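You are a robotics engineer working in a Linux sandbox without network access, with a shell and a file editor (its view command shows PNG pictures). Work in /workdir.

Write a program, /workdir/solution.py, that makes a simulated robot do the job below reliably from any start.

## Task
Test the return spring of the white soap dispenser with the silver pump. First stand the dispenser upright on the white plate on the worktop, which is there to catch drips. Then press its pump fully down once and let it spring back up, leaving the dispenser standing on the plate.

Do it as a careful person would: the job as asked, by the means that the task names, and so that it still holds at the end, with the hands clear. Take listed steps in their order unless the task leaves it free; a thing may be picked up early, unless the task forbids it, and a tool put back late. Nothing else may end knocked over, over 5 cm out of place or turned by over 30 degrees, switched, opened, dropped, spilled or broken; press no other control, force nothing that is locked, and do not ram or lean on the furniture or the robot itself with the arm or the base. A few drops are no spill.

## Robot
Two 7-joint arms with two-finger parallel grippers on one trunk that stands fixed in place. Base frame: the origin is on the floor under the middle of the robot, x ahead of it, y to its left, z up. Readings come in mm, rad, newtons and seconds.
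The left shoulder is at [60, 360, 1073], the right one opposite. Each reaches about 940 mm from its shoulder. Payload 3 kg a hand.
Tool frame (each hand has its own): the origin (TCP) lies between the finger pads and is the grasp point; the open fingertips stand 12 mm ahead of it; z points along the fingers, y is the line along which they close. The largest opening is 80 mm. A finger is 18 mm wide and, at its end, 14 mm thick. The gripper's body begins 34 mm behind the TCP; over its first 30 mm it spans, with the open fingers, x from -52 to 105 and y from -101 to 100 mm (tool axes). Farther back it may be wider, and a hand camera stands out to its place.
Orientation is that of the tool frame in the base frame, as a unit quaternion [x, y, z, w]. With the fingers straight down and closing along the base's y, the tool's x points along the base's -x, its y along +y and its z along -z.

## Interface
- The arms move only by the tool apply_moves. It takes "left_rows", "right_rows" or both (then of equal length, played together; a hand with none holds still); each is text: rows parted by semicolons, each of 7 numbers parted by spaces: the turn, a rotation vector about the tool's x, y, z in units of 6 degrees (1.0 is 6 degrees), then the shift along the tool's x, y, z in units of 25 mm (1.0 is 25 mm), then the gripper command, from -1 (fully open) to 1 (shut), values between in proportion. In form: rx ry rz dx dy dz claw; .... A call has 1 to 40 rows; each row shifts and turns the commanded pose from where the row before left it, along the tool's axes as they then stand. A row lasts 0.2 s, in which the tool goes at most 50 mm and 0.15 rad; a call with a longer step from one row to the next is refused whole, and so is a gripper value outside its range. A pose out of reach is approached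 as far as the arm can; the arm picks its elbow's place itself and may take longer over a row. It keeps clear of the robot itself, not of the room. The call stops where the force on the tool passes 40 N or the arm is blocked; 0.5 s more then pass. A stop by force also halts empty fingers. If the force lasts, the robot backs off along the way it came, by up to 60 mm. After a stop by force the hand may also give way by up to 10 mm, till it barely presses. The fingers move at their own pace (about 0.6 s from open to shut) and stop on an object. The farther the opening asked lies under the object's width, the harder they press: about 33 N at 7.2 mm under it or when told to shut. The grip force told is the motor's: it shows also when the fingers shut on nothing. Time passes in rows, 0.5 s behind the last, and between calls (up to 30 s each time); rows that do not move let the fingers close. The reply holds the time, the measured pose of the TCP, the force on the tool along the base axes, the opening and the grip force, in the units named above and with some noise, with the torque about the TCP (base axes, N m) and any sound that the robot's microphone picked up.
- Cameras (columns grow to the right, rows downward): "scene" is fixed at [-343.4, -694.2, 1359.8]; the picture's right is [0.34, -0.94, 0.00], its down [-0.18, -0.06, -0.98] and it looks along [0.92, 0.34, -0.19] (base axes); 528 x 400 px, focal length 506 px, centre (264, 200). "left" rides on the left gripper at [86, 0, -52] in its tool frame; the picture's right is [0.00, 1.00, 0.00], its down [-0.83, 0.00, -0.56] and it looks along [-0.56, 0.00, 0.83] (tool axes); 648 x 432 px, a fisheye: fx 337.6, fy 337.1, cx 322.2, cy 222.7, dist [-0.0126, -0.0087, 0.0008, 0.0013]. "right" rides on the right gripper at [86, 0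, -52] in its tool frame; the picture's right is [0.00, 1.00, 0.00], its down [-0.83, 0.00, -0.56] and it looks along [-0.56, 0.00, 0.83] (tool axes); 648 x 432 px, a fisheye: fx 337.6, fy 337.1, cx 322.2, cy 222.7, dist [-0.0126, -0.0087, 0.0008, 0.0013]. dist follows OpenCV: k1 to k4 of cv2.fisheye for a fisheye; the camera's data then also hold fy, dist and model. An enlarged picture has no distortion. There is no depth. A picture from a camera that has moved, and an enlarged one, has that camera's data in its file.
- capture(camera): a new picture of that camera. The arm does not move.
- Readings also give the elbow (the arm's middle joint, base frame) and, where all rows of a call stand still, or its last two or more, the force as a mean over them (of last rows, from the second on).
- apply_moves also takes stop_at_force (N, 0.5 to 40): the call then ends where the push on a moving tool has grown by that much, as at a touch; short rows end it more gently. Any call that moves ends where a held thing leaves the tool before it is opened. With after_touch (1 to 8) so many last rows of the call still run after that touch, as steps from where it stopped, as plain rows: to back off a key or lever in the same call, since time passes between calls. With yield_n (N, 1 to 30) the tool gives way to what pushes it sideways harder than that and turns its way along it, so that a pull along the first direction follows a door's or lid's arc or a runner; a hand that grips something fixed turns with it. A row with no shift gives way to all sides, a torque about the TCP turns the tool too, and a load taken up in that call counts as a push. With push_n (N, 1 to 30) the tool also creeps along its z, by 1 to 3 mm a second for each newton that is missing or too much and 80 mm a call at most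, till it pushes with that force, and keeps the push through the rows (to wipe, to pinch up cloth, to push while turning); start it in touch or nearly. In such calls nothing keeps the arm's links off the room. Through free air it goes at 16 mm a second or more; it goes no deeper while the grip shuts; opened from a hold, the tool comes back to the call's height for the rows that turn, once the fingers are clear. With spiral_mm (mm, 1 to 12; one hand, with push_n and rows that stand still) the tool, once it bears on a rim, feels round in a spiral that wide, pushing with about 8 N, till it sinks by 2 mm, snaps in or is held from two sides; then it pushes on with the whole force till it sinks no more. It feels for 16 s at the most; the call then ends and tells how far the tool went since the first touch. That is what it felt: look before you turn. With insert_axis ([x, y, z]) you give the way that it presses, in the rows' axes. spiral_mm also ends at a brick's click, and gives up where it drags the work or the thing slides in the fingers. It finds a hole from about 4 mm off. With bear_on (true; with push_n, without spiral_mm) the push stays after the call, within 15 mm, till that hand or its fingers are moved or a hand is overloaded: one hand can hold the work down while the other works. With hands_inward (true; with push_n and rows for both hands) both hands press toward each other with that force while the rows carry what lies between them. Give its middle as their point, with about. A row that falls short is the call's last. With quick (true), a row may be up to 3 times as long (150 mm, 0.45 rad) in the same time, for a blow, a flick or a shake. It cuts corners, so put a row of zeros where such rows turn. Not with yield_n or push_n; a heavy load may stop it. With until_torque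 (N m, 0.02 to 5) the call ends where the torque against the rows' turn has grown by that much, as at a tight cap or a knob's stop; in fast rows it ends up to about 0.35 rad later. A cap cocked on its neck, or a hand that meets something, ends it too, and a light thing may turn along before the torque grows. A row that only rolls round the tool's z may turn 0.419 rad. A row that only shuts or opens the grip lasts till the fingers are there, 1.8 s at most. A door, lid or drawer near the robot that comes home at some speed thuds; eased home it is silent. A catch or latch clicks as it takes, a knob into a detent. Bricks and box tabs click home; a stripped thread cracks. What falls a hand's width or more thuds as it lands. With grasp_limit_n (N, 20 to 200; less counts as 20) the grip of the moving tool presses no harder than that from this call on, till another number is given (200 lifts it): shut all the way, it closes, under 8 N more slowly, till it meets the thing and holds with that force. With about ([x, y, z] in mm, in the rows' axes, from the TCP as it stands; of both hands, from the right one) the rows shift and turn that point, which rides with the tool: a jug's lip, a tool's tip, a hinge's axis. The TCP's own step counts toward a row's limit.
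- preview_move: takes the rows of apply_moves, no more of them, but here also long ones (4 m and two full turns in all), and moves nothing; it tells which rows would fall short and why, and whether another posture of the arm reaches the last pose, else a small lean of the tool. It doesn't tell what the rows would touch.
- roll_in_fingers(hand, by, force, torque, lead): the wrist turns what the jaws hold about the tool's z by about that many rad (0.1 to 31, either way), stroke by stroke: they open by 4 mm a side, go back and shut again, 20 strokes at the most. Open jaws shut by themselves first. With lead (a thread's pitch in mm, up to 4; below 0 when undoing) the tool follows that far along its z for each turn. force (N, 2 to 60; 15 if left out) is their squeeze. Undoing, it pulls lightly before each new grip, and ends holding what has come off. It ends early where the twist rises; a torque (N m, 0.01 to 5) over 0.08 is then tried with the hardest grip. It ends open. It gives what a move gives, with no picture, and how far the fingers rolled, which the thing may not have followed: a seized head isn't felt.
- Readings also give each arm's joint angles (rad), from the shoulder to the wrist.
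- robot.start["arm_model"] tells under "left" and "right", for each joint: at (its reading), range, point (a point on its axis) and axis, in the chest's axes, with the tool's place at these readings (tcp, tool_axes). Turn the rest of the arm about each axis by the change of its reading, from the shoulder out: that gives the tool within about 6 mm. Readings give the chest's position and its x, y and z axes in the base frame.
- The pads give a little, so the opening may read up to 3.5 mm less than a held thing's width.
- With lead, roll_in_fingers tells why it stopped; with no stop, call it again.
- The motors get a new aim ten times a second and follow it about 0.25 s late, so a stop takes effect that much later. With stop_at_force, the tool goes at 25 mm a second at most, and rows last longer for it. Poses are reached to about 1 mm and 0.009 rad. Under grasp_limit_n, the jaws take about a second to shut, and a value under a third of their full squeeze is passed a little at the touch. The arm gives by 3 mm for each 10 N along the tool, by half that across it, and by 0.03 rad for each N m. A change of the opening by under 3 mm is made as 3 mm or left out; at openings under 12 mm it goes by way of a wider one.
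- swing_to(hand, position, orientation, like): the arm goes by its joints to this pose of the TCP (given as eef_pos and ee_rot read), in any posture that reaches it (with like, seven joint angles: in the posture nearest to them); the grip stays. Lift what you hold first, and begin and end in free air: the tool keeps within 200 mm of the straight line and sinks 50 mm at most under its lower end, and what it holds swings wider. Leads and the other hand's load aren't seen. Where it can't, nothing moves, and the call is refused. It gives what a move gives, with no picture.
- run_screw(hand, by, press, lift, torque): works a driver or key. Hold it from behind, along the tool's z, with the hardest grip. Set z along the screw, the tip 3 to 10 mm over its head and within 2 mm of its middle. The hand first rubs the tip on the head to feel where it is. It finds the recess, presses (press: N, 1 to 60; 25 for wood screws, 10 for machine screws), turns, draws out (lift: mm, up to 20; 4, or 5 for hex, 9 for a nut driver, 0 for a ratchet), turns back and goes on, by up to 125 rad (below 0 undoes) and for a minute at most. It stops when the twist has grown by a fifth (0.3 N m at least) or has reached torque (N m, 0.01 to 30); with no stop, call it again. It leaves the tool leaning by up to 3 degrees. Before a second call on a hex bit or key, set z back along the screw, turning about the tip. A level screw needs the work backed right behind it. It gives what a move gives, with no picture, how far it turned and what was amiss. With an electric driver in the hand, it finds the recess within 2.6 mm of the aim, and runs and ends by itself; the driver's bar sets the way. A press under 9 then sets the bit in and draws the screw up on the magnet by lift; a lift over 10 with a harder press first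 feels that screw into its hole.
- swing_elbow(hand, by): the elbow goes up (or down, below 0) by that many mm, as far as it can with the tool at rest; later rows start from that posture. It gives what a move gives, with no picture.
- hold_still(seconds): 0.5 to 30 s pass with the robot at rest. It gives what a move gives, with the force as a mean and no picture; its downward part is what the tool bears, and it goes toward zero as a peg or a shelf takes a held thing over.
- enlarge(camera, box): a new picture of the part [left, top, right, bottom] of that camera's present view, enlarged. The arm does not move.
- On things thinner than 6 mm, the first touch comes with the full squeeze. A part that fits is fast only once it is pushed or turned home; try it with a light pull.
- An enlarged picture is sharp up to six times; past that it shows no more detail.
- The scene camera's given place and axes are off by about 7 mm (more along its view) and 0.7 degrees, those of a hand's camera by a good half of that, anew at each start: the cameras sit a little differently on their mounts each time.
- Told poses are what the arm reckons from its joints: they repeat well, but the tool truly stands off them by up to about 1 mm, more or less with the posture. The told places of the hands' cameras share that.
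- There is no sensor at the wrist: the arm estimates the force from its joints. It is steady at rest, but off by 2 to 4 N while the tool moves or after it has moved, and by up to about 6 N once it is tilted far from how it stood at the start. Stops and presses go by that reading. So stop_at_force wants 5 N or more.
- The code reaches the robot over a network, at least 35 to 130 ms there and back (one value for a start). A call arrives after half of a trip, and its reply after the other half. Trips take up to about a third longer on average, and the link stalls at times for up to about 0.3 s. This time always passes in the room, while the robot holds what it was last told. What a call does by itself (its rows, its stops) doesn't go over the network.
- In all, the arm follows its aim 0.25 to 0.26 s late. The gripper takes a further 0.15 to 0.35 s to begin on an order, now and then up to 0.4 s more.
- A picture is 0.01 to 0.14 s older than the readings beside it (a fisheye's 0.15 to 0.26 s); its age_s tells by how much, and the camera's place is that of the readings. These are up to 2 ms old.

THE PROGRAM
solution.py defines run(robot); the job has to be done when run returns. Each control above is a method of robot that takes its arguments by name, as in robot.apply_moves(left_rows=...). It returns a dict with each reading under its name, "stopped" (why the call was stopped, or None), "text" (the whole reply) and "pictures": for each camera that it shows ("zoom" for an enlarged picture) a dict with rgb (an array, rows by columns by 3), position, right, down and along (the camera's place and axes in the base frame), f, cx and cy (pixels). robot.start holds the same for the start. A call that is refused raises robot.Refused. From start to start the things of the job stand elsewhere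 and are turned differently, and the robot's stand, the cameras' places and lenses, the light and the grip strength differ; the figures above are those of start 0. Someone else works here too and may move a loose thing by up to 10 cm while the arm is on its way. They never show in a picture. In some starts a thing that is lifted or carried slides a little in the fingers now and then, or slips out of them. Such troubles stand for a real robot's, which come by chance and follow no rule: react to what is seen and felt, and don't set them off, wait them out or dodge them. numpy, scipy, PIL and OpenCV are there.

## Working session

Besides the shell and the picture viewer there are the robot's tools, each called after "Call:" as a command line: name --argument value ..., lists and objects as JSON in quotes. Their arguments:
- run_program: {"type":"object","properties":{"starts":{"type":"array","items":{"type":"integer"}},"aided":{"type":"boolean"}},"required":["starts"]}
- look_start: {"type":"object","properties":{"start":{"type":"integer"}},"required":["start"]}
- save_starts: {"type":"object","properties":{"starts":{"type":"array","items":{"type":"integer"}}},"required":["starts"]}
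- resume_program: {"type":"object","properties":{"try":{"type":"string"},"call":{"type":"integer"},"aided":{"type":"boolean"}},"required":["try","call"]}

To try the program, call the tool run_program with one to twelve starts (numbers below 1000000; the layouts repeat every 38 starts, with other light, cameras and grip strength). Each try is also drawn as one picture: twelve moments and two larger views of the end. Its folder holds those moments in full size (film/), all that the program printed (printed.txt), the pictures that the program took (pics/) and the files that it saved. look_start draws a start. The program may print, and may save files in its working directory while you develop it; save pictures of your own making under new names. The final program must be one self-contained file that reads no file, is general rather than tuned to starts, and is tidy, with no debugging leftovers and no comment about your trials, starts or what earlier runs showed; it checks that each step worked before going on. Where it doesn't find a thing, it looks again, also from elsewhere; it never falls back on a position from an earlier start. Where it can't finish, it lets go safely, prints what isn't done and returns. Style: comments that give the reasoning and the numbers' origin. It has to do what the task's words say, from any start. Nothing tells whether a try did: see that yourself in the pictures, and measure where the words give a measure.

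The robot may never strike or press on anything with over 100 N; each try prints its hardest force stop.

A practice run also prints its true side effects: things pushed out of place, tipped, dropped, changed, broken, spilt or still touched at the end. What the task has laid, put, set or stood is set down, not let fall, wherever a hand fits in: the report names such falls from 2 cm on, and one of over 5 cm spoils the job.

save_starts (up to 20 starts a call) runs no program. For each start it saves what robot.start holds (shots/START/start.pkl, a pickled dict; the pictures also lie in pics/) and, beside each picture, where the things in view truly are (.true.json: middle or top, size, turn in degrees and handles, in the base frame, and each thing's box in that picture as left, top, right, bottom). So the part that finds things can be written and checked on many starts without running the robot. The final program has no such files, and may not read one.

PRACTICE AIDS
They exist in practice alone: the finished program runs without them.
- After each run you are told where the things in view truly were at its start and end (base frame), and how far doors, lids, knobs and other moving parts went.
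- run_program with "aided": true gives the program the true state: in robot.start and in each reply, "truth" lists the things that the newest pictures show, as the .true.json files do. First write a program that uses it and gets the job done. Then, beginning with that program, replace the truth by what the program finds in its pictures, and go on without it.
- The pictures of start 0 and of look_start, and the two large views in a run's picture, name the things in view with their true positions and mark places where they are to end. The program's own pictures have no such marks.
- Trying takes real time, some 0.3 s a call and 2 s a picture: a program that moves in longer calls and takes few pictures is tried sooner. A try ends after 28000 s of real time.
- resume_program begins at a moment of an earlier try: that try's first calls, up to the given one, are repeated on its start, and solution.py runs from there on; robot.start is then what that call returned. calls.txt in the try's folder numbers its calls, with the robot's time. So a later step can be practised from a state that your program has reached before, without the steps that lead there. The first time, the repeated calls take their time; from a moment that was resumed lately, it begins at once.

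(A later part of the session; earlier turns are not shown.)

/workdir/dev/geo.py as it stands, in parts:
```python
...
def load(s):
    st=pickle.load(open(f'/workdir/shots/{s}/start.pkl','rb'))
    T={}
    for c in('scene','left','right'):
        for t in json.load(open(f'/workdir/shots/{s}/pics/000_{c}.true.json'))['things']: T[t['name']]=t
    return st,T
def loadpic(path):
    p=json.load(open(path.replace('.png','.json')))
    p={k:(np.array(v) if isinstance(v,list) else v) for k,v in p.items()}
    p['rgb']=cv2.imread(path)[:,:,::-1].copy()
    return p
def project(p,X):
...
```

View /workdir/pics/t.png

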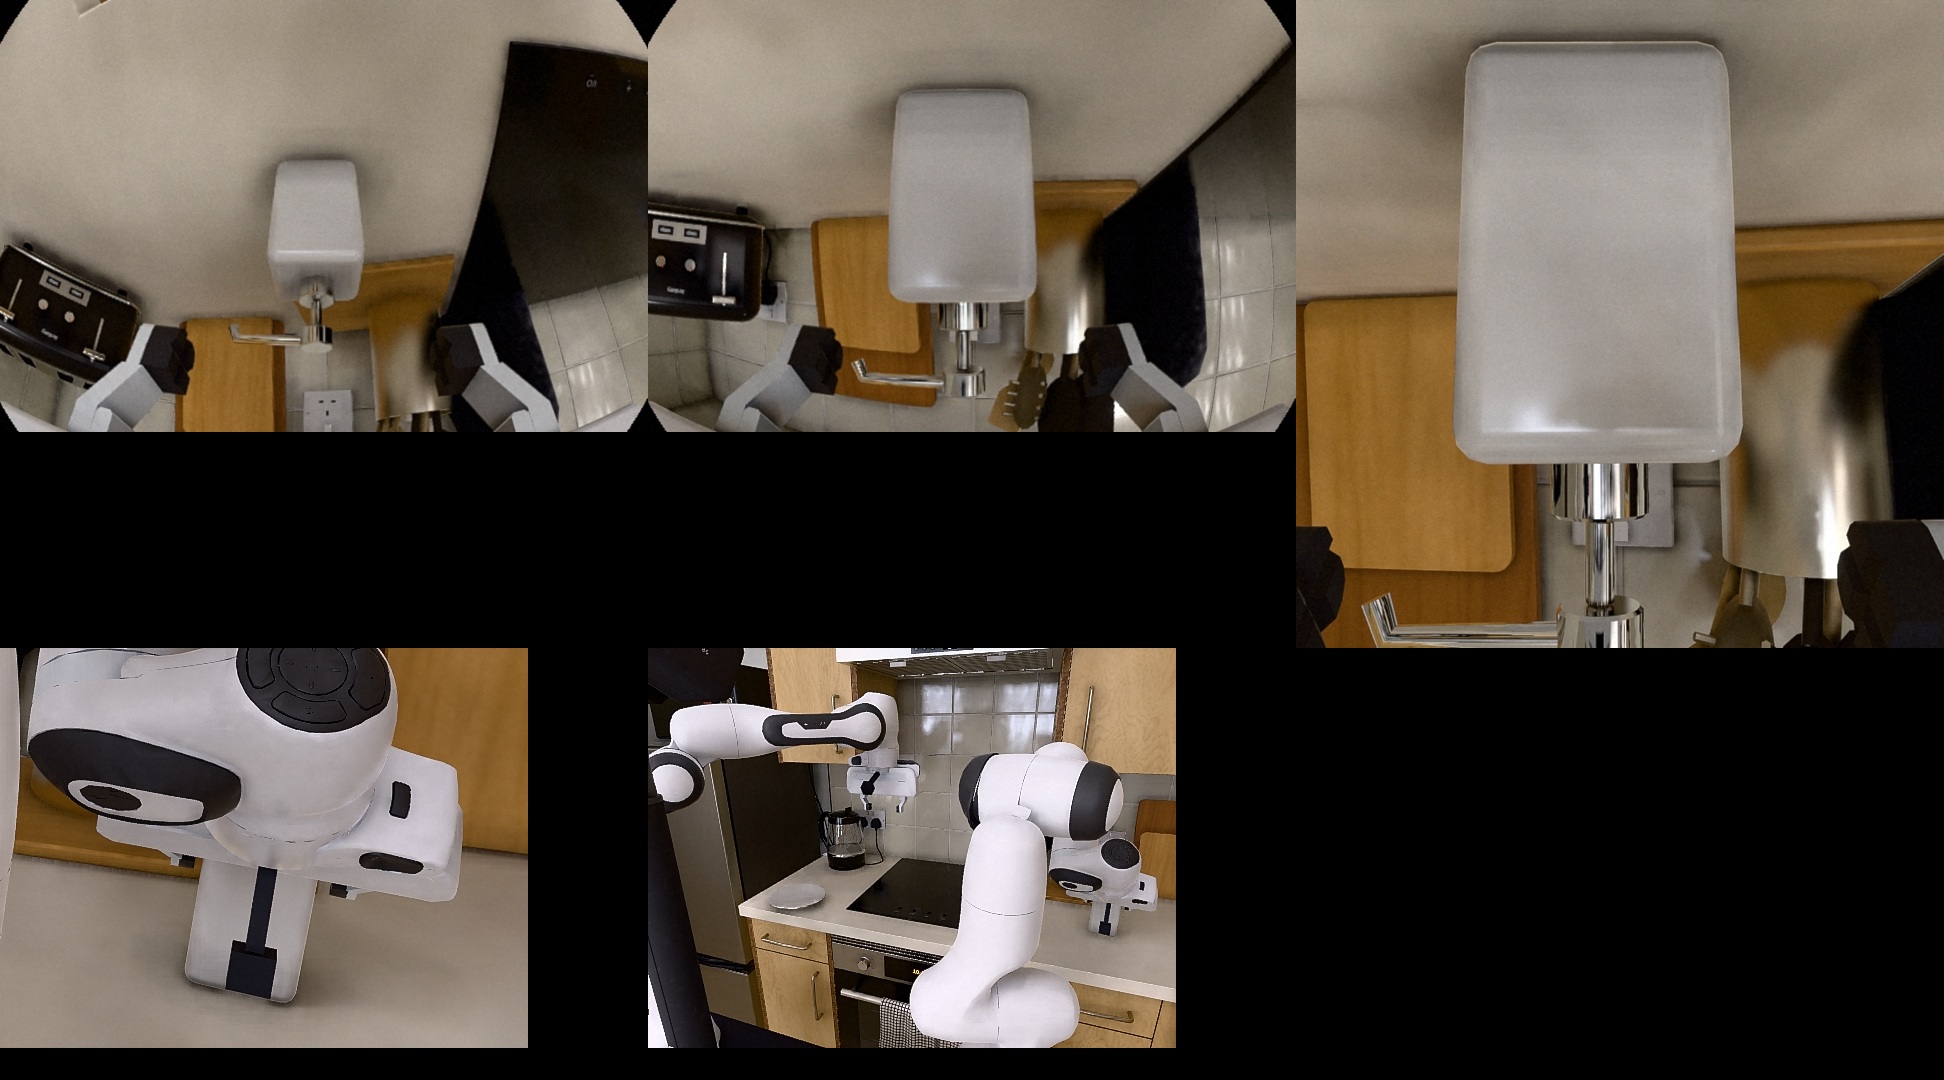

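View /workdir/runs/003_start1/film.png

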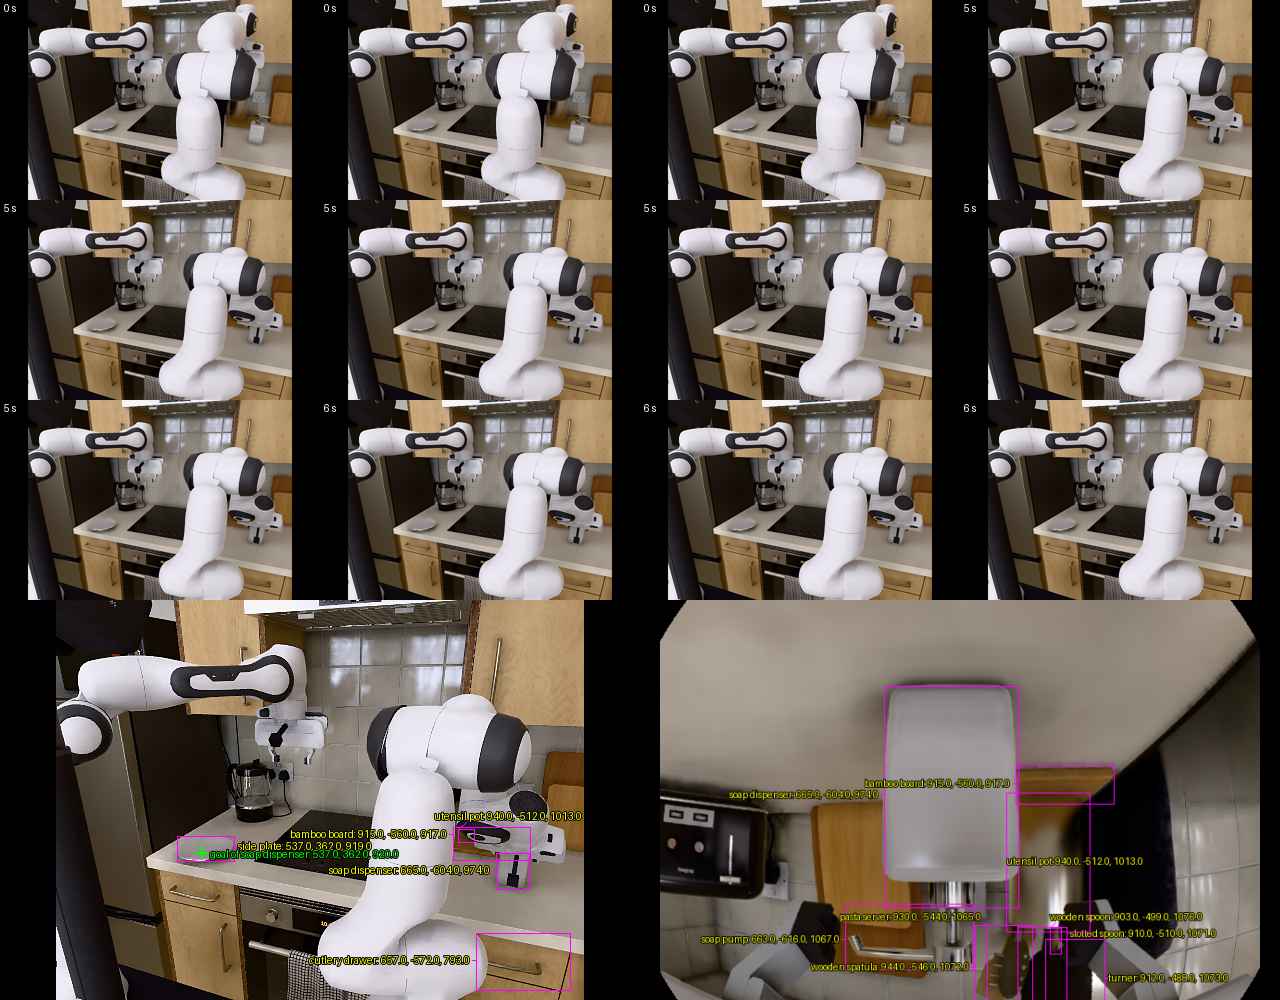

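```bash
cd /workdir; python3 - <<'E'
import sys; sys.path.insert(0,'/workdir/dev')
from geo import *
D=np.array([665,-604,0.]);a=np.radians(-9);e=np.array([np.cos(a),np.sin(a),0]);l=np.array([-e[1],e[0],0])
ims=[]
for f,off in(('005_right',0),('006_zoom',0),('006_zoom',-30)):
    p=loadpic(f'runs/003_start1/pics/{f}.png')
    ys=np.arange(50,-75,-.2);zs=np.arange(1090,900,-.2)
    X=D+off*e+ys[None,:,None]*l+zs[:,None,None]*np.array([0,0,1])
    uv=project(p,X).astype(np.float32);o=cv2.remap(p['rgb'],uv[...,0],uv[...,1],cv2.INTER_CUBIC)
    for z in range(900,1090,10):
        r=int((1090-z)*5);cv2.putText(o,str(z),(0,r+4),0,.4,(0,255,0))
        for y in range(-70,50,10): cv2.circle(o,(int((50-y)*5),r),1,(0,255,0) if y else (255,0,0),-1)
    ims.append(o)
cv2.imwrite('pics/t.png',np.hstack(ims)[:,:,::-1])
E
```

```text
(no output)
```

View /workdir/pics/t.png

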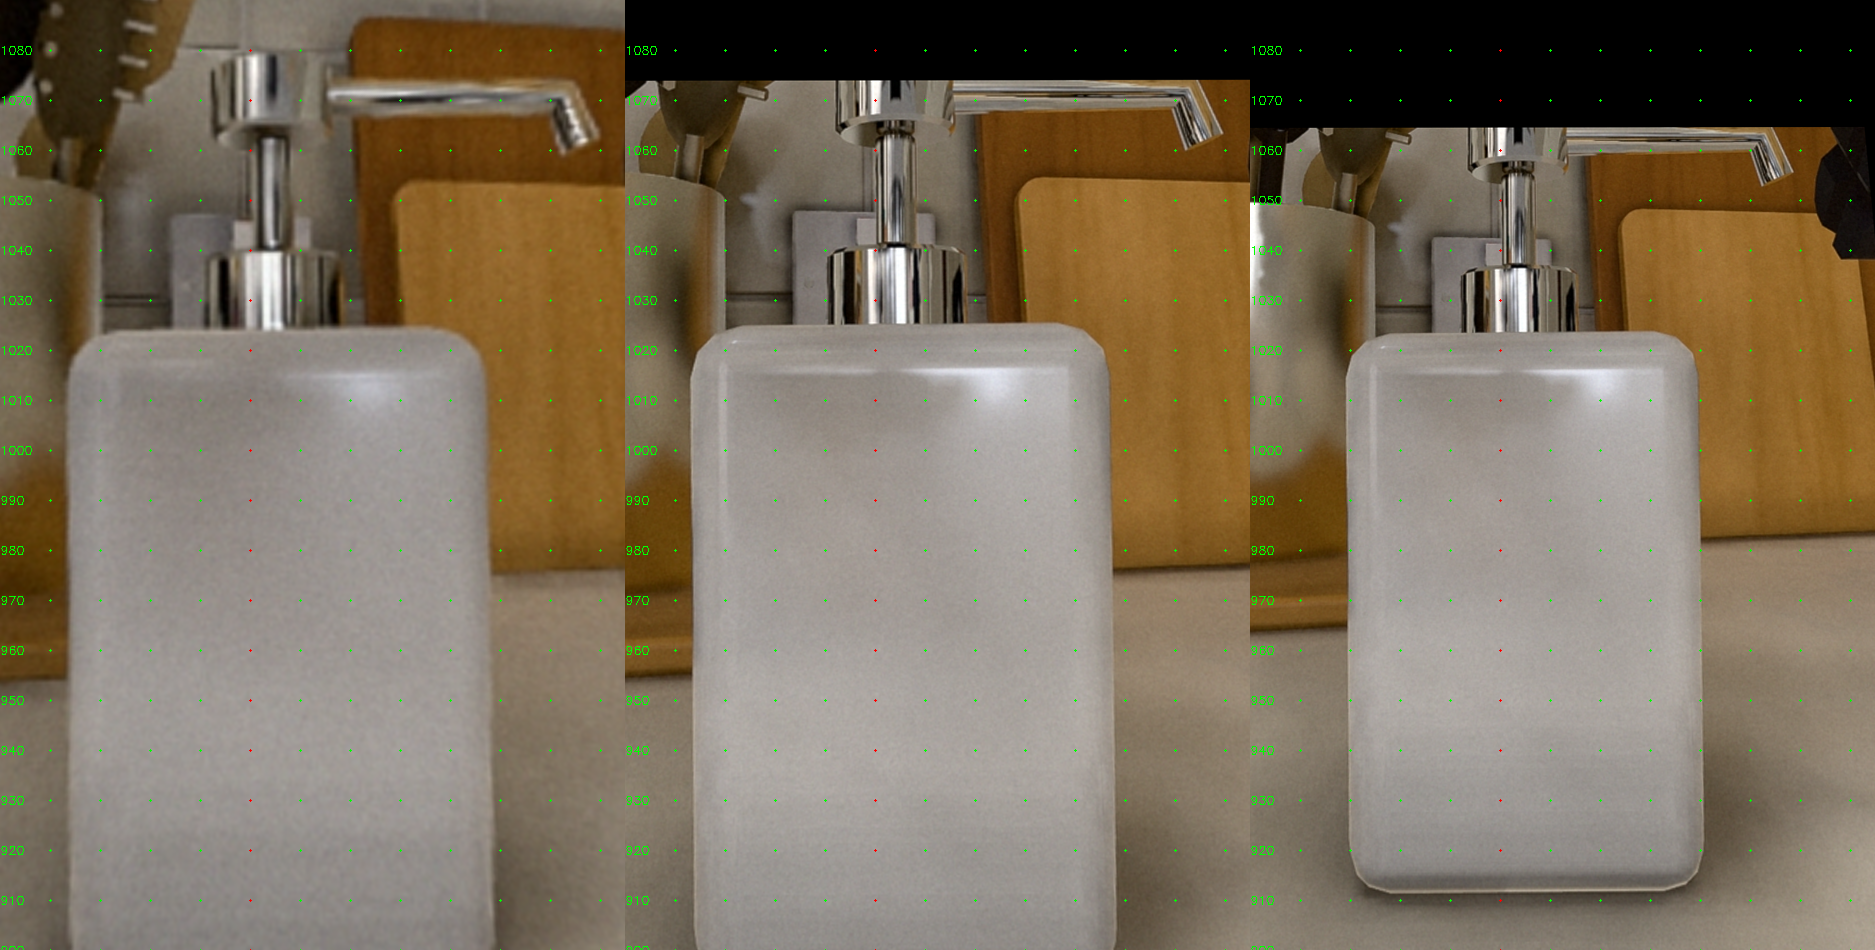

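```bash
cd /workdir; cat > solution.py <<'E'
import numpy as np
from scipy.spatial.transform import Rotation as Rot
def frame(az,tilt,up=True):
    z=np.array([np.cos(az)*np.cos(tilt),np.sin(az)*np.cos(tilt),-np.sin(tilt)])
    y=np.array([np.sin(az),-np.cos(az),0.])*(1 if up else -1)
    return np.column_stack([np.cross(y,z),y,z])
def run(robot):
    st={'r':robot.start}
    def pose(h): return np.array(st['r'][h+'_eef_pos']),Rot.from_quat(st['r'][h+'_ee_rot']).as_matrix()
    def move(h,p,R,g=-1):
        p0,R0=pose(h); w=Rot.from_matrix(R0.T@R).as_rotvec()
        n=int(max(1,np.ceil(np.linalg.norm(p-p0)/35),np.ceil(np.linalg.norm(w)/.12)))
        rows=[]
        for i in range(n):
            Ri=R0@Rot.from_rotvec(w*i/n).as_matrix()
            rows.append(' '.join('%.4f'%v for v in [*(w/n/np.radians(6)),*(Ri.T@(p-p0)/n/25),g]))
        rows+=['0 0 0 0 0 0 %g'%g]*3
        st['r']=robot.apply_moves(**{h+'_rows':';'.join(rows)})
        p1,R1=pose(h); print('move',p,'->',p1,np.degrees(Rot.from_matrix(R.T@R1).as_rotvec()).round(2),st['r']['stopped'],st['r'][h+'_joint angles'])
    move('left',np.array([450,120,1150.]),frame(0,np.radians(90),False))
    move('right',np.array([450,-250,1260.]),frame(np.radians(90),np.radians(40),False))
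    robot.capture(camera='right')
    robot.enlarge(camera='right',box=[200,100,450,350])
    print(pose('left'))
    move('left',np.array([450,120,1150.]),frame(np.radians(90),np.radians(90),False))
    robot.enlarge(camera='right',box=[200,100,450,350])
    print(pose('left'))
    move('left',np.array([450,120,1150.]),frame(np.radians(0),np.radians(90),False))
    move('left',np.array([450,120,1150.]),frame(np.radians(-90),np.radians(90),False),1)
    robot.enlarge(camera='right',box=[200,100,450,350])
    robot.capture(camera='left')
    print(pose('left'))
E
```

```text
(no output)
```

Call:
run_program --starts '[0]' --aided true

```text
start 0: the program ran to its end; ended at 19 s after 10 calls; force stops 0; side effects: none; picture: runs/004_start0/film.png
truly, at the start (base frame, mm): soap dispenser middle [699.0, -719.0, 974.0], turned -97.0 degrees; side plate middle [703.0, 301.0, 919.0], turned 10.0 degrees; soap pump middle [687.0, -718.0, 1067.0], slid to -0.0 (shut 0.0, open 13.0); front left ring key middle [660.0, -48.0, 916.0], slid to -0.0 (shut 0.0, open 2.0); front right ring key middle [660.0, -98.0, 916.0], slid to -0.0 (shut 0.0, open 2.0); back left ring key middle [660.0, -148.0, 916.0], slid to -0.0 (shut 0.0, open 2.0); back right ring key middle [660.0, -198.0, 916.0], slid to -0.0 (shut 0.0, open 2.0)
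truly, at the end (base frame, mm): soap dispenser middle [699.0, -719.0, 974.0], turned -97.0 degrees; side plate middle [703.0, 301.0, 919.0], turned 10.0 degrees; soap pump middle [687.0, -718.0, 1067.0], slid to -0.0 (shut 0.0, open 13.0); front left ring key middle [660.0, -48.0, 916.0], slid to -0.0 (shut 0.0, open 2.0); front right ring key middle [660.0, -98.0, 916.0], slid to -0.0 (shut 0.0, open 2.0); oven function dial middle [542.0, 19.0, 783.0], turned to 0.0 degrees (shut 0.0, open 180.0); back right ring key middle [660.0, -198.0, 916.0], slid to -0.0 (shut 0.0, open 2.0); back left ring key middle [660.0, -148.0, 916.0], slid to -0.0 (shut 0.0, open 2.0)
truly, parts that move: soap pump slides from 0 (shut) to 13 (open) mm: -0 at the start, -0 to -0 on the way, -0 at the end; front left ring key slides from 0 (shut) to 2 (open) mm: -0 at the start, -0 to -0 on the way, -0 at the end; front right ring key slides from 0 (shut) to 2 (open) mm: -0 at the start, -0 to -0 on the way, -0 at the end; back left ring key slides from 0 (shut) to 2 (open) mm: -0 at the start, -0 to -0 on the way, -0 at the end; back right ring key slides from 0 (shut) to 2 (open) mm: -0 at the start, -0 to -0 on the way, -0 at the end; oven function dial turns from 0 (shut) to 180 (open) degrees: 0 at the start, 0 to 0 on the way, 0 at the end; hob minus key slides from 0 (shut) to 2 (open) mm: -0 at the start, -0 to -0 on the way, -0 at the end; hob plus key slides from 0 (shut) to 2 (open) mm: -0 at the start, -0 to -0 on the way, -0 at the end
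move [ 450.  120. 1150.] -> [ 449.6  120.3 1150.1] [ 0.11 -0.11 -0.  ] None [0.592, -0.321, -0.037, 2.21, -0.012, 1.251, 0.562]
move [ 450. -250. 1260.] -> [ 450.3 -250.4 1259.5] [-0.    0.13 -0.  ] None [0.792, -0.726, -0.649, 2.311, 0.452, 1.248, -1.445]
(array([ 449.8,  120.2, 1150.1]), array([[-9.999980e-01,  1.999996e-06,  1.999996e-03],
       [-1.999996e-06,  9.999980e-01, -1.999996e-03],
       [-1.999996e-03, -1.999996e-03, -9.999960e-01]]))
move [ 450.  120. 1150.] -> [ 450.1  120.4 1150. ] [ 0.   -0.16  0.16] None [0.354, -0.323, 0.175, 2.206, 0.056, 1.255, 2.072]
(array([ 450.1,  120.4, 1150. ]), array([[-2.82884300e-03, -9.99995999e-01,  4.00119236e-06],
       [-9.99991998e-01,  2.82884300e-03,  2.82884300e-03],
       [-2.82884300e-03,  4.00119236e-06, -9.99995999e-01]]))
move [ 450.  120. 1150.] -> [ 449.8  120.5 1150.1] [ 0.11  0.11 -0.23] None [0.534, -0.319, 0.016, 2.208, 0.007, 1.253, 0.548]
move [ 450.  120. 1150.] -> [ 449.8  120.1 1150.2] [0.08 0.08 0.32] None [0.712, -0.321, -0.141, 2.206, -0.049, 1.257, -0.983]
(array([ 449.8,  120.1, 1150.2]), array([[ 0.00565866,  0.999983  , -0.00141041],
       [ 0.999983  , -0.00565666,  0.00141842],
       [ 0.00141041, -0.00141842, -0.999998  ]]))
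```

```bash
cd /workdir; ls runs/004_start0/pics; python3 - <<'E'
import sys,glob; sys.path.insert(0,'/workdir/dev')
from geo import *
ims=[]
fs=sorted(glob.glob('runs/004_start0/pics/*zoom.png'))
for f in fs:
    p=loadpic(f)
    xs=np.arange(-130,130,.4);zs=np.arange(-260,40,.4)
    X=np.array([450,120,1150.])+xs[None,:,None]*np.array([-1,0,0])+zs[:,None,None]*np.array([0,0,-1])
    uv=project(p,X).astype(np.float32);o=cv2.remap(p['rgb'],uv[...,0],uv[...,1],cv2.INTER_CUBIC)
    for z in range(-260,40,20):
        r=int((z+260)*2.5);cv2.putText(o,str(z),(0,r+4),0,.4,(0,255,0))
        for y in range(-120,130,20): cv2.circle(o,(int((130+y)*2.5),r),1,(0,255,0) if y else (255,0,0),-1)
    ims.append(o)
cv2.imwrite('pics/t.png',np.hstack(ims)[:,:,::-1])
E
```

```text
000_left.json
000_left.png
000_right.json
000_right.png
000_scene.json
000_scene.png
004_right.json
004_right.png
005_zoom.json
005_zoom.png
007_zoom.json
007_zoom.png
011_zoom.json
011_zoom.png
012_left.json
012_left.png
```

View /workdir/pics/t.png

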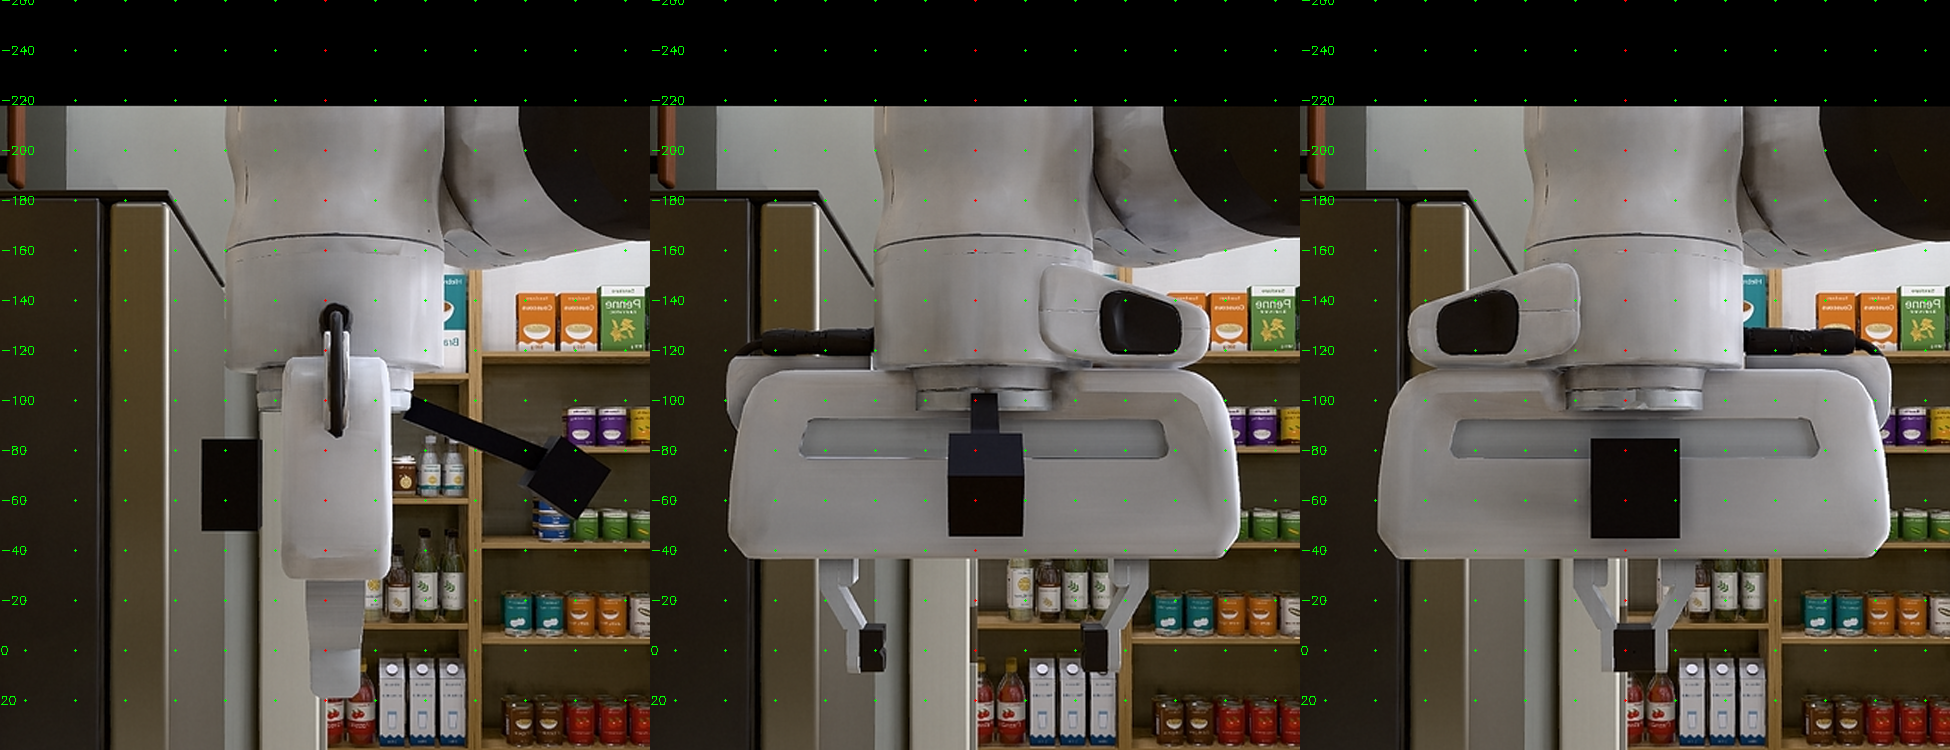

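```bash
cd /workdir; cat > dev/kin.py <<'E'
import numpy as np
from scipy.spatial.transform import Rotation as Rot
def frame(az,tilt):
    az,tilt=np.broadcast_arrays(az,tilt)
    z=np.stack([np.cos(az)*np.cos(tilt),np.sin(az)*np.cos(tilt),-np.sin(tilt)],-1)
    y=np.stack([-np.sin(az),np.cos(az),0*az],-1)
    return np.stack([np.cross(y,z),y,z],-1)
class Kin:
    def __init__(s,m,chest):
        s.at=np.array(m['at']);s.lo,s.hi=np.array(m['range']).T
        s.pt=np.array(m['point'])+chest; s.ax=np.array(m['axis']); s.ax/=np.linalg.norm(s.ax,axis=1,keepdims=True)
        s.tcp=np.array(m['tcp'])+chest; s.R0=Rot.from_matrix(np.array(m['tool_axes']).T).as_matrix()
        s.K=np.array([np.cross(np.eye(3),a) for a in s.ax]); s.K2=s.K@s.K
    def fk(s,q):
        q=np.atleast_2d(q);N=len(q);R=np.tile(np.eye(3),(N,1,1));t=np.zeros((N,3));P=[];A=[]
        for i in range(7):
            A.append(R@s.ax[i]);P.append(R@s.pt[i]+t)
            d=(q[:,i]-s.at[i])[:,None,None]
            R=R@(np.eye(3)+np.sin(d)*s.K[i]+(1-np.cos(d))*s.K2[i]); t=P[-1]-R@s.pt[i]
        return R@s.tcp+t,R@s.R0,np.stack(P,1),np.stack(A,1)
    def jac(s,q):
        p,R,P,A=s.fk(q)
        return p,R,np.concatenate([np.cross(A,p[:,None]-P)/300,A],2).transpose(0,2,1)
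    def ik(s,q,pt,Rt,n=40):
        q=np.atleast_2d(q).copy()
        for it in range(n):
            p,R,J=s.jac(q)
            e=np.concatenate([(pt-p)/300,Rot.from_matrix(Rt@R.transpose(0,2,1)).as_rotvec()],1)
            dq=(J.transpose(0,2,1)@np.linalg.solve(J@J.transpose(0,2,1)+1e-3*np.eye(6),e[...,None]))[...,0]
            dq*=np.minimum(1,.5/np.abs(dq).max(1,keepdims=True).clip(1e-9))
            q=np.clip(q+dq,s.lo,s.hi)
        return q,np.linalg.norm(e,axis=1)*300
E
cat > dev/reach.py <<'E'
import sys; sys.path.insert(0,'/workdir/dev')
from geo import *; from kin import *
np.set_printoptions(precision=2,suppress=True,linewidth=200)
rng=np.random.default_rng(0)
for s in range(28):
    st,T=load(s)
    for h in('left','right'):
        p=st['pictures'][h];R=Rot.from_quat(st[h+'_ee_rot']).as_matrix()
        if h=='left': print(s,(R.T@(p['position']-st[h+'_eef_pos'])).round(1),R.T@p['along'],p['f'],p['cx'],p['cy'],p['rgb'].shape,st[h+'_ee_rot'],st['pictures']['scene']['rgb'].shape)
    D=np.array(T['soap dispenser']['centre']);P=np.array(T['side plate']['centre']);sp=T['soap dispenser']['yaw']-90
    def test(h,C,az):
        k=Kin(st['arm_model'][h],np.array(st['chest position']))
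        a=np.radians(az);pt=np.array([C[0]-17*np.cos(a),C[1]-17*np.sin(a),1000]);
        q,e=k.ik(rng.uniform(k.lo,k.hi,(60,7)),pt,frame(a,np.radians(32)))
        el=k.fk(q)[2][:,3,2]
        ok=(e<1)&(el>1050)
        return np.minimum(q-k.lo,k.hi-q).min(1)[ok].max() if ok.any() else -1
    w=lambda a:(a+180)%360-180
    for h in('left','right'):
        print('   ',h,'pick',['%d:%.2f'%(w(sp+d),test(h,D,sp+d)) for d in(0,90,-90)],'plate',['%d:%.1f'%(a,test(h,P,a)) for a in range(-60,181,30)])
E
python3 dev/reach.py | tr -d "'"
```

```text
0 [ 85.6  -0.8 -51.8] [-0.56  0.    0.83] 337.6 322.2 222.7 (432, 648, 3) [0.0, 1.0, -0.001, 0.001] (400, 528, 3)
    left pick [173:-1.00, -97:-1.00, 83:-1.00] plate [-60:1.0, -30:0.9, 0:0.5, 30:0.5, 60:0.5, 90:0.4, 120:0.2, 150:-1.0, 180:-1.0]
    right pick [173:-1.00, -97:0.31, 83:-1.00] plate [-60:-1.0, -30:-1.0, 0:-1.0, 30:0.7, 60:0.7, 90:0.4, 120:-1.0, 150:-1.0, 180:-1.0]
1 [ 87.6  -0.9 -51.7] [-0.56 -0.    0.83] 337.6 322.2 222.7 (432, 648, 3) [0.0, 1.0, 0.0, 0.0] (400, 528, 3)
    left pick [-99:-1.00, -9:-1.00, 171:-1.00] plate [-60:0.5, -30:0.4, 0:0.3, 30:0.2, 60:0.4, 90:0.4, 120:0.3, 150:0.5, 180:0.8]
    right pick [-99:0.13, -9:0.61, 171:-1.00] plate [-60:-1.0, -30:-1.0, 0:0.6, 30:0.7, 60:0.7, 90:0.9, 120:0.6, 150:-1.0, 180:-1.0]
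2 [ 86.9  -1.1 -51.7] [-0.56  0.    0.83] 337.6 322.2 222.7 (432, 648, 3) [0.0, 1.0, 0.0, 0.0] (400, 528, 3)
    left pick [-17:0.75, 73:-1.00, -107:0.80] plate [-60:1.0, -30:0.8, 0:0.5, 30:0.2, 60:0.2, 90:0.3, 120:0.2, 150:0.3, 180:0.3]
    right pick [-17:0.61, 73:1.05, -107:-1.00] plate [-60:-1.0, -30:-1.0, 0:-1.0, 30:-1.0, 60:-1.0, 90:-1.0, 120:-1.0, 150:-1.0, 180:-1.0]
3 [ 85.1   0.8 -51.9] [-0.56  0.    0.83] 337.6 322.2 222.7 (432, 648, 3) [0.001, 1.0, -0.002, 0.001] (400, 528, 3)
    left pick [63:-1.00, 153:-1.00, -27:0.67] plate [-60:0.9, -30:0.7, 0:0.3, 30:0.2, 60:0.2, 90:0.1, 120:0.3, 150:0.5, 180:0.4]
    right pick [63:1.06, 153:-1.00, -27:0.67] plate [-60:-1.0, -30:-1.0, 0:-1.0, 30:-1.0, 60:-1.0, 90:-1.0, 120:-1.0, 150:-1.0, 180:-1.0]
4 [ 85.9  -1.1 -51.5] [-0.56 -0.    0.83] 337.6 322.2 222.7 (432, 648, 3) [0.0, 1.0, 0.0, 0.0] (400, 528, 3)
    left pick [-104:-1.00, -14:-1.00, 166:-1.00] plate [-60:1.0, -30:0.7, 0:0.5, 30:0.7, 60:0.4, 90:0.4, 120:-1.0, 150:-1.0, 180:-1.0]
    right pick [-104:0.45, -14:0.87, 166:-1.00] plate [-60:-1.0, -30:-1.0, 0:0.7, 30:0.7, 60:0.9, 90:0.8, 120:-1.0, 150:-1.0, 180:-1.0]
5 [ 87.5  -0.3 -51.5] [-0.56 -0.    0.83] 337.6 322.2 222.7 (432, 648, 3) [-0.001, 1.0, 0.0, -0.001] (400, 528, 3)
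    left pick [10:0.68, 100:-1.00, -80:0.71] plate [-60:0.8, -30:0.6, 0:0.3, 30:0.0, 60:0.1, 90:0.1, 120:0.1, 150:0.2, 180:0.4]
    right pick [10:0.60, 100:-1.00, -80:-1.00] plate [-60:-1.0, -30:-1.0, 0:-1.0, 30:-1.0, 60:-1.0, 90:-1.0, 120:-1.0, 150:-1.0, 180:-1.0]
6 [ 87.2  -1.  -51.6] [-0.56  0.    0.83] 337.6 322.2 222.7 (432, 648, 3) [0.001, 1.0, 0.0, 0.0] (400, 528, 3)
    left pick [10:-1.00, 100:-1.00, -80:-1.00] plate [-60:0.8, -30:0.7, 0:0.5, 30:0.4, 60:0.7, 90:0.2, 120:0.3, 150:0.3, 180:-1.0]
    right pick [10:1.14, 100:-1.00, -80:0.55] plate [-60:-1.0, -30:-1.0, 0:0.6, 30:0.8, 60:0.8, 90:0.7, 120:-1.0, 150:-1.0, 180:-1.0]
7 [ 86.7  -1.  -51.8] [-0.56  0.    0.83] 337.6 322.2 222.7 (432, 648, 3) [0.0, 1.0, 0.0, 0.0] (400, 528, 3)
    left pick [-60:-1.00, 30:-1.00, -150:-1.00] plate [-60:0.9, -30:0.7, 0:0.5, 30:0.6, 60:0.6, 90:0.5, 120:0.3, 150:-1.0, 180:-1.0]
    right pick [-60:0.60, 30:1.11, -150:-1.00] plate [-60:-1.0, -30:-1.0, 0:-1.0, 30:0.6, 60:0.6, 90:-1.0, 120:-1.0, 150:-1.0, 180:-1.0]
8 [ 85.7  -1.1 -51.7] [-0.56  0.    0.83] 337.6 322.2 222.7 (432, 648, 3) [0.0, 1.0, 0.0, 0.0] (400, 528, 3)
    left pick [-62:-1.00, 28:-1.00, -152:-1.00] plate [-60:0.9, -30:0.6, 0:0.5, 30:0.7, 60:0.6, 90:0.3, 120:0.0, 150:-1.0, 180:-1.0]
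    right pick [-62:0.62, 28:1.26, -152:-1.00] plate [-60:-1.0, -30:0.5, 0:0.7, 30:0.6, 60:0.8, 90:0.9, 120:-1.0, 150:-1.0, 180:-1.0]
9 [ 85.3   1.1 -51.8] [-0.56  0.    0.83] 337.6 322.2 222.7 (432, 648, 3) [0.0, 1.0, 0.0, 0.0] (400, 528, 3)
    left pick [-10:0.65, 80:-1.00, -100:-1.00] plate [-60:0.6, -30:0.3, 0:0.1, 30:0.1, 60:0.1, 90:0.2, 120:0.2, 150:0.4, 180:0.7]
    right pick [-10:0.47, 80:-1.00, -100:-1.00] plate [-60:-1.0, -30:-1.0, 0:-1.0, 30:-1.0, 60:-1.0, 90:-1.0, 120:-1.0, 150:-1.0, 180:-1.0]
10 [ 87.    1.1 -51.7] [-0.56 -0.    0.83] 337.6 322.2 222.7 (432, 648, 3) [0.0, 1.0, 0.0, 0.0] (400, 528, 3)
    left pick [-51:0.88, 39:0.57, -141:-1.00] plate [-60:0.9, -30:0.7, 0:0.4, 30:0.1, 60:0.0, 90:0.1, 120:0.1, 150:0.3, 180:0.5]
    right pick [-51:-1.00, 39:-1.00, -141:-1.00] plate [-60:-1.0, -30:-1.0, 0:-1.0, 30:-1.0, 60:-1.0, 90:-1.0, 120:-1.0, 150:-1.0, 180:-1.0]
11 [ 86.3   0.9 -51.6] [-0.56 -0.    0.83] 337.6 322.2 222.7 (432, 648, 3) [0.0, 1.0, 0.0, 0.0] (400, 528, 3)
    left pick [-24:0.69, 66:-1.00, -114:-1.00] plate [-60:0.8, -30:0.6, 0:0.3, 30:0.0, 60:-1.0, 90:0.1, 120:0.2, 150:0.2, 180:0.5]
    right pick [-24:0.68, 66:0.92, -114:-1.00] plate [-60:-1.0, -30:-1.0, 0:-1.0, 30:-1.0, 60:-1.0, 90:-1.0, 120:-1.0, 150:-1.0, 180:-1.0]
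12 [ 86.4   0.8 -51.8] [-0.56  0.    0.83] 337.6 322.2 222.7 (432, 648, 3) [0.0, 1.0, 0.0, 0.0] (400, 528, 3)
    left pick [-9:0.66, 81:-1.00, -99:-1.00] plate [-60:1.0, -30:0.7, 0:0.4, 30:0.4, 60:0.2, 90:0.4, 120:0.2, 150:0.5, 180:0.4]
    right pick [-9:-1.00, 81:-1.00, -99:-1.00] plate [-60:-1.0, -30:-1.0, 0:-1.0, 30:-1.0, 60:-1.0, 90:-1.0, 120:-1.0, 150:-1.0, 180:-1.0]
13 [ 87.5  -0.2 -51.9] [-0.56  0.    0.83] 337.6 322.2 222.7 (432, 648, 3) [0.0, 1.0, 0.0, 0.001] (400, 528, 3)
    left pick [152:-1.00, -118:-1.00, 62:-1.00] plate [-60:0.9, -30:0.7, 0:0.5, 30:0.4, 60:0.5, 90:0.6, 120:0.4, 150:0.3, 180:-1.0]
    right pick [152:0.61, -118:0.30, 62:0.93] plate [-60:-1.0, -30:-1.0, 0:-1.0, 30:-1.0, 60:-1.0, 90:-1.0, 120:-1.0, 150:-1.0, 180:-1.0]
14 [ 86.4   1.2 -51.5] [-0.56  0.    0.83] 337.6 322.2 222.7 (432, 648, 3) [0.0, 1.0, 0.0, 0.0] (400, 528, 3)
    left pick [-159:-1.00, -69:-1.00, 111:-1.00] plate [-60:0.8, -30:0.6, 0:0.6, 30:0.6, 60:0.5, 90:0.4, 120:0.2, 150:-1.0, 180:-1.0]
    right pick [-159:-1.00, -69:0.66, 111:-1.00] plate [-60:-1.0, -30:-1.0, 0:0.6, 30:0.6, 60:0.8, 90:1.0, 120:-1.0, 150:-1.0, 180:-1.0]
15 [ 87.7   0.6 -51.5] [-0.56 -0.    0.83] 337.6 322.2 222.7 (432, 648, 3) [0.0, 1.0, 0.0, 0.0] (400, 528, 3)
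    left pick [140:-1.00, -130:-1.00, 50:-1.00] plate [-60:0.7, -30:0.7, 0:0.5, 30:0.6, 60:0.6, 90:0.4, 120:0.2, 150:0.2, 180:-1.0]
    right pick [140:-1.00, -130:0.34, 50:1.04] plate [-60:-1.0, -30:-1.0, 0:0.6, 30:0.6, 60:0.8, 90:0.9, 120:-1.0, 150:-1.0, 180:-1.0]
16 [ 86.2   0.9 -51.8] [-0.56 -0.    0.83] 337.6 322.2 222.7 (432, 648, 3) [-0.001, 1.0, 0.0, 0.0] (400, 528, 3)
    left pick [-96:-1.00, -6:-1.00, 174:-1.00] plate [-60:0.4, -30:0.3, 0:0.3, 30:0.2, 60:0.4, 90:0.3, 120:0.6, 150:0.7, 180:1.0]
    right pick [-96:0.55, -6:0.55, 174:0.64] plate [-60:-1.0, -30:0.4, 0:0.7, 30:0.5, 60:0.7, 90:1.2, 120:1.0, 150:-1.0, 180:-1.0]
17 [ 86.8   1.5 -51.8] [-0.56  0.    0.83] 337.6 322.2 222.7 (432, 648, 3) [0.0, 1.0, 0.0, 0.0] (400, 528, 3)
    left pick [106:-1.00, -164:-1.00, 16:-1.00] plate [-60:0.8, -30:0.5, 0:0.5, 30:0.7, 60:0.5, 90:0.4, 120:0.1, 150:-1.0, 180:-1.0]
    right pick [106:-1.00, -164:-1.00, 16:1.16] plate [-60:-1.0, -30:0.5, 0:0.7, 30:0.6, 60:0.8, 90:1.2, 120:0.8, 150:-1.0, 180:-1.0]
18 [ 86.6   1.4 -51.8] [-0.56 -0.    0.83] 337.6 322.2 222.7 (432, 648, 3) [0.001, 1.0, 0.001, 0.0] (400, 528, 3)
    left pick [154:-1.00, -116:-1.00, 64:-1.00] plate [-60:1.1, -30:0.9, 0:0.5, 30:0.6, 60:0.6, 90:0.5, 120:-1.0, 150:-1.0, 180:-1.0]
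    right pick [154:-1.00, -116:0.35, 64:0.93] plate [-60:-1.0, -30:-1.0, 0:-1.0, 30:0.4, 60:0.3, 90:-1.0, 120:-1.0, 150:-1.0, 180:-1.0]
19 [ 86.1   1.3 -51.9] [-0.56  0.    0.83] 337.6 322.2 222.7 (432, 648, 3) [0.0, 1.0, 0.001, -0.001] (400, 528, 3)
    left pick [-20:-1.00, 70:-1.00, -110:-1.00] plate [-60:0.5, -30:0.5, 0:0.6, 30:0.5, 60:0.5, 90:0.4, 120:0.5, 150:0.5, 180:0.8]
    right pick [-20:0.59, 70:0.88, -110:0.36] plate [-60:-1.0, -30:0.2, 0:0.7, 30:0.6, 60:0.8, 90:1.2, 120:1.1, 150:-1.0, 180:-1.0]
20 [ 86.8  -1.  -51.7] [-0.56 -0.    0.83] 337.6 322.2 222.7 (432, 648, 3) [0.001, 1.0, 0.001, 0.0] (400, 528, 3)
    left pick [-20:0.56, 70:-1.00, -110:-1.00] plate [-60:0.7, -30:0.5, 0:0.2, 30:0.1, 60:0.1, 90:0.3, 120:0.1, 150:0.2, 180:0.5]
    right pick [-20:-1.00, 70:-1.00, -110:-1.00] plate [-60:-1.0, -30:-1.0, 0:-1.0, 30:-1.0, 60:-1.0, 90:-1.0, 120:-1.0, 150:-1.0, 180:-1.0]
21 [ 86.    0.8 -51.8] [-0.56  0.    0.83] 337.6 322.2 222.7 (432, 648, 3) [0.0, 1.0, 0.0, 0.0] (400, 528, 3)
    left pick [163:-1.00, -107:-1.00, 73:-1.00] plate [-60:0.6, -30:0.6, 0:0.4, 30:0.4, 60:0.6, 90:0.4, 120:0.3, 150:0.5, 180:0.6]
    right pick [163:-1.00, -107:0.47, 73:0.97] plate [-60:-1.0, -30:-1.0, 0:0.6, 30:0.6, 60:0.6, 90:0.9, 120:0.5, 150:-1.0, 180:-1.0]
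22 [ 86.1   1.8 -51.5] [-0.56  0.    0.83] 337.6 322.2 222.7 (432, 648, 3) [0.0, 1.0, 0.0, 0.0] (400, 528, 3)
    left pick [-83:-1.00, 7:-1.00, -173:-1.00] plate [-60:1.0, -30:0.8, 0:0.5, 30:0.6, 60:0.6, 90:0.5, 120:0.3, 150:-1.0, 180:-1.0]
    right pick [-83:0.61, 7:0.73, -173:-1.00] plate [-60:-1.0, -30:-1.0, 0:-1.0, 30:-1.0, 60:-1.0, 90:-1.0, 120:-1.0, 150:-1.0, 180:-1.0]
23 [ 85.3   0.5 -51.8] [-0.56  0.    0.83] 337.6 322.2 222.7 (432, 648, 3) [-0.001, 1.0, 0.0, -0.002] (400, 528, 3)
    left pick [123:-1.00, -147:-1.00, 33:-1.00] plate [-60:0.8, -30:0.7, 0:0.5, 30:0.7, 60:0.3, 90:0.4, 120:0.2, 150:-1.0, 180:-1.0]
    right pick [123:-1.00, -147:-1.00, 33:1.19] plate [-60:-1.0, -30:0.4, 0:0.6, 30:0.6, 60:0.9, 90:1.0, 120:-1.0, 150:-1.0, 180:-1.0]
24 [ 85.   -0.5 -51.6] [-0.56 -0.    0.83] 337.6 322.2 222.7 (432, 648, 3) [0.0, 1.0, 0.0, 0.0] (400, 528, 3)
    left pick [150:-1.00, -120:-1.00, 60:-1.00] plate [-60:0.8, -30:0.6, 0:0.5, 30:0.6, 60:0.6, 90:0.4, 120:0.2, 150:-1.0, 180:-1.0]
    right pick [150:0.73, -120:0.21, 60:0.95] plate [-60:-1.0, -30:0.5, 0:0.6, 30:0.6, 60:0.9, 90:1.0, 120:0.5, 150:-1.0, 180:-1.0]
25 [ 85.1   0.9 -51.7] [-0.56 -0.    0.83] 337.6 322.2 222.7 (432, 648, 3) [0.0, 1.0, 0.0, 0.0] (400, 528, 3)
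    left pick [-180:-1.00, -90:-1.00, 90:-1.00] plate [-60:1.0, -30:0.9, 0:0.5, 30:0.6, 60:0.6, 90:0.4, 120:0.2, 150:-1.0, 180:-1.0]
    right pick [-180:-1.00, -90:0.47, 90:0.53] plate [-60:-1.0, -30:-1.0, 0:-1.0, 30:-1.0, 60:-1.0, 90:-1.0, 120:-1.0, 150:-1.0, 180:-1.0]
26 [ 87.8  -0.1 -51.6] [-0.56 -0.    0.83] 337.6 322.2 222.7 (432, 648, 3) [0.0, 1.0, 0.0, 0.0] (400, 528, 3)
    left pick [69:-1.00, 159:-1.00, -21:-1.00] plate [-60:0.7, -30:0.6, 0:0.5, 30:0.6, 60:0.4, 90:0.2, 120:0.3, 150:-1.0, 180:-1.0]
    right pick [69:1.27, 159:-1.00, -21:0.53] plate [-60:-1.0, -30:0.5, 0:0.7, 30:0.6, 60:0.8, 90:1.1, 120:0.9, 150:-1.0, 180:-1.0]
27 [ 86.9   0.9 -51.9] [-0.56 -0.    0.83] 337.6 322.2 222.7 (432, 648, 3) [0.0, 1.0, 0.0, 0.0] (400, 528, 3)
    left pick [52:-1.00, 142:-1.00, -38:-1.00] plate [-60:0.5, -30:0.5, 0:0.4, 30:0.4, 60:0.5, 90:0.4, 120:0.4, 150:0.6, 180:0.8]
    right pick [52:0.79, 142:0.69, -38:0.56] plate [-60:-1.0, -30:-1.0, 0:0.6, 30:0.6, 60:0.9, 90:1.1, 120:0.7, 150:-1.0, 180:-1.0]
```

```bash
cd /workdir; cat dev/kin.py > solution.py; cat >> solution.py <<'E'
import pickle
def run(robot):
    st={'r':robot.start}; log=[]
    def pose(h): return np.array(st['r'][h+'_eef_pos']),Rot.from_quat(st['r'][h+'_ee_rot']).as_matrix()
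    def rows_to(h,p,R,g=-1,L=35,A=.12):
        p0,R0=pose(h); w=Rot.from_matrix(R0.T@R).as_rotvec()
        n=int(max(1,np.ceil(np.linalg.norm(p-p0)/L),np.ceil(np.linalg.norm(w)/A)))
        rows=[]
        for i in range(n):
            Ri=R0@Rot.from_rotvec(w*i/n).as_matrix()
            rows.append(' '.join('%.4f'%v for v in [*(w/n/np.radians(6)),*(Ri.T@(p-p0)/n/25),g]))
        return ';'.join(rows),n
    def move(h,p,az,t):
        p=np.array(p,float);R=frame(np.radians(az),np.radians(t))
        rows,n=rows_to(h,p,R);q0=st['r'][h+'_joint angles'];t0=st['r']['time'];p0,R0=pose(h)
        pv=robot.preview_move(**{h+'_rows':rows})['text']
        st['r']=robot.apply_moves(**{h+'_rows':rows})
        p1,R1=pose(h); print(h,p,az,t,'->',(p1-p).round(1),np.degrees(Rot.from_matrix(R.T@R1).as_rotvec()).round(1),st['r']['stopped'],n,round(st['r']['time']-t0,1),st['r'][h+'_joint angles'],pv if 'every' not in pv else '')
        log.append((h,q0,p0,R0,p,R,n,st['r'][h+'_joint angles']))
    move('left',[330,330,1280],0,90)
    move('right',[450,-500,1200],-20,70)
    move('right',[560,-600,1150],-20,32)
    move('right',[640,-650,1150],-60,32)
    move('right',[640,-650,1150],-97,32)
    move('right',[700,-500,1150],-40,32)
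    move('right',[730,-300,1150],0,32)
    move('right',[730,-100,1150],20,32)
    move('right',[730,100,1150],40,32)
    move('right',[680,220,1150],50,32)
    print(robot.preview_move(right_rows=rows_to('right',np.array([700,450,1150.]),frame(.9,.55))[0]))
    print(robot.preview_move(right_rows=rows_to('right',np.array([680,220,1150.]),frame(3.,.55))[0])['text'])
    print(robot.preview_move(right_rows=rows_to('right',np.array([330,330,1250.]),frame(.9,.55))[0])['text'])
    move('right',[600,-100,1150],60,32)
    move('right',[550,-400,1150],60,32)
    move('right',[550,-550,1150],0,32)
    move('right',[550,-550,1150],-60,32)
    move('right',[330,-400,1280],0,90)
    move('left',[550,100,1200],-20,60)
    move('left',[680,-50,1150],-30,32)
    move('left',[680,200,1150],-10,32)
    move('left',[550,280,1150],0,32)
    move('left',[500,280,1150],30,32)
    move('left',[450,280,1150],80,32)
    move('left',[330,330,1280],0,90)
    k=Kin(robot.start['arm_model']['left'],np.array(robot.start['chest position']))
    q=np.array([0.3,0.0,0.2,2.0,1.2,0.6,-.5]); p,R,_,_=k.fk(q); print(p)
    r=robot.swing_to(hand='left',position=list(p[0]),orientation=list(Rot.from_matrix(R[0]).as_quat()),like=list(q)); print(r['text'])
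    pickle.dump(log,open('elbow.pkl','wb'))
E
```

```text
(no output)
```

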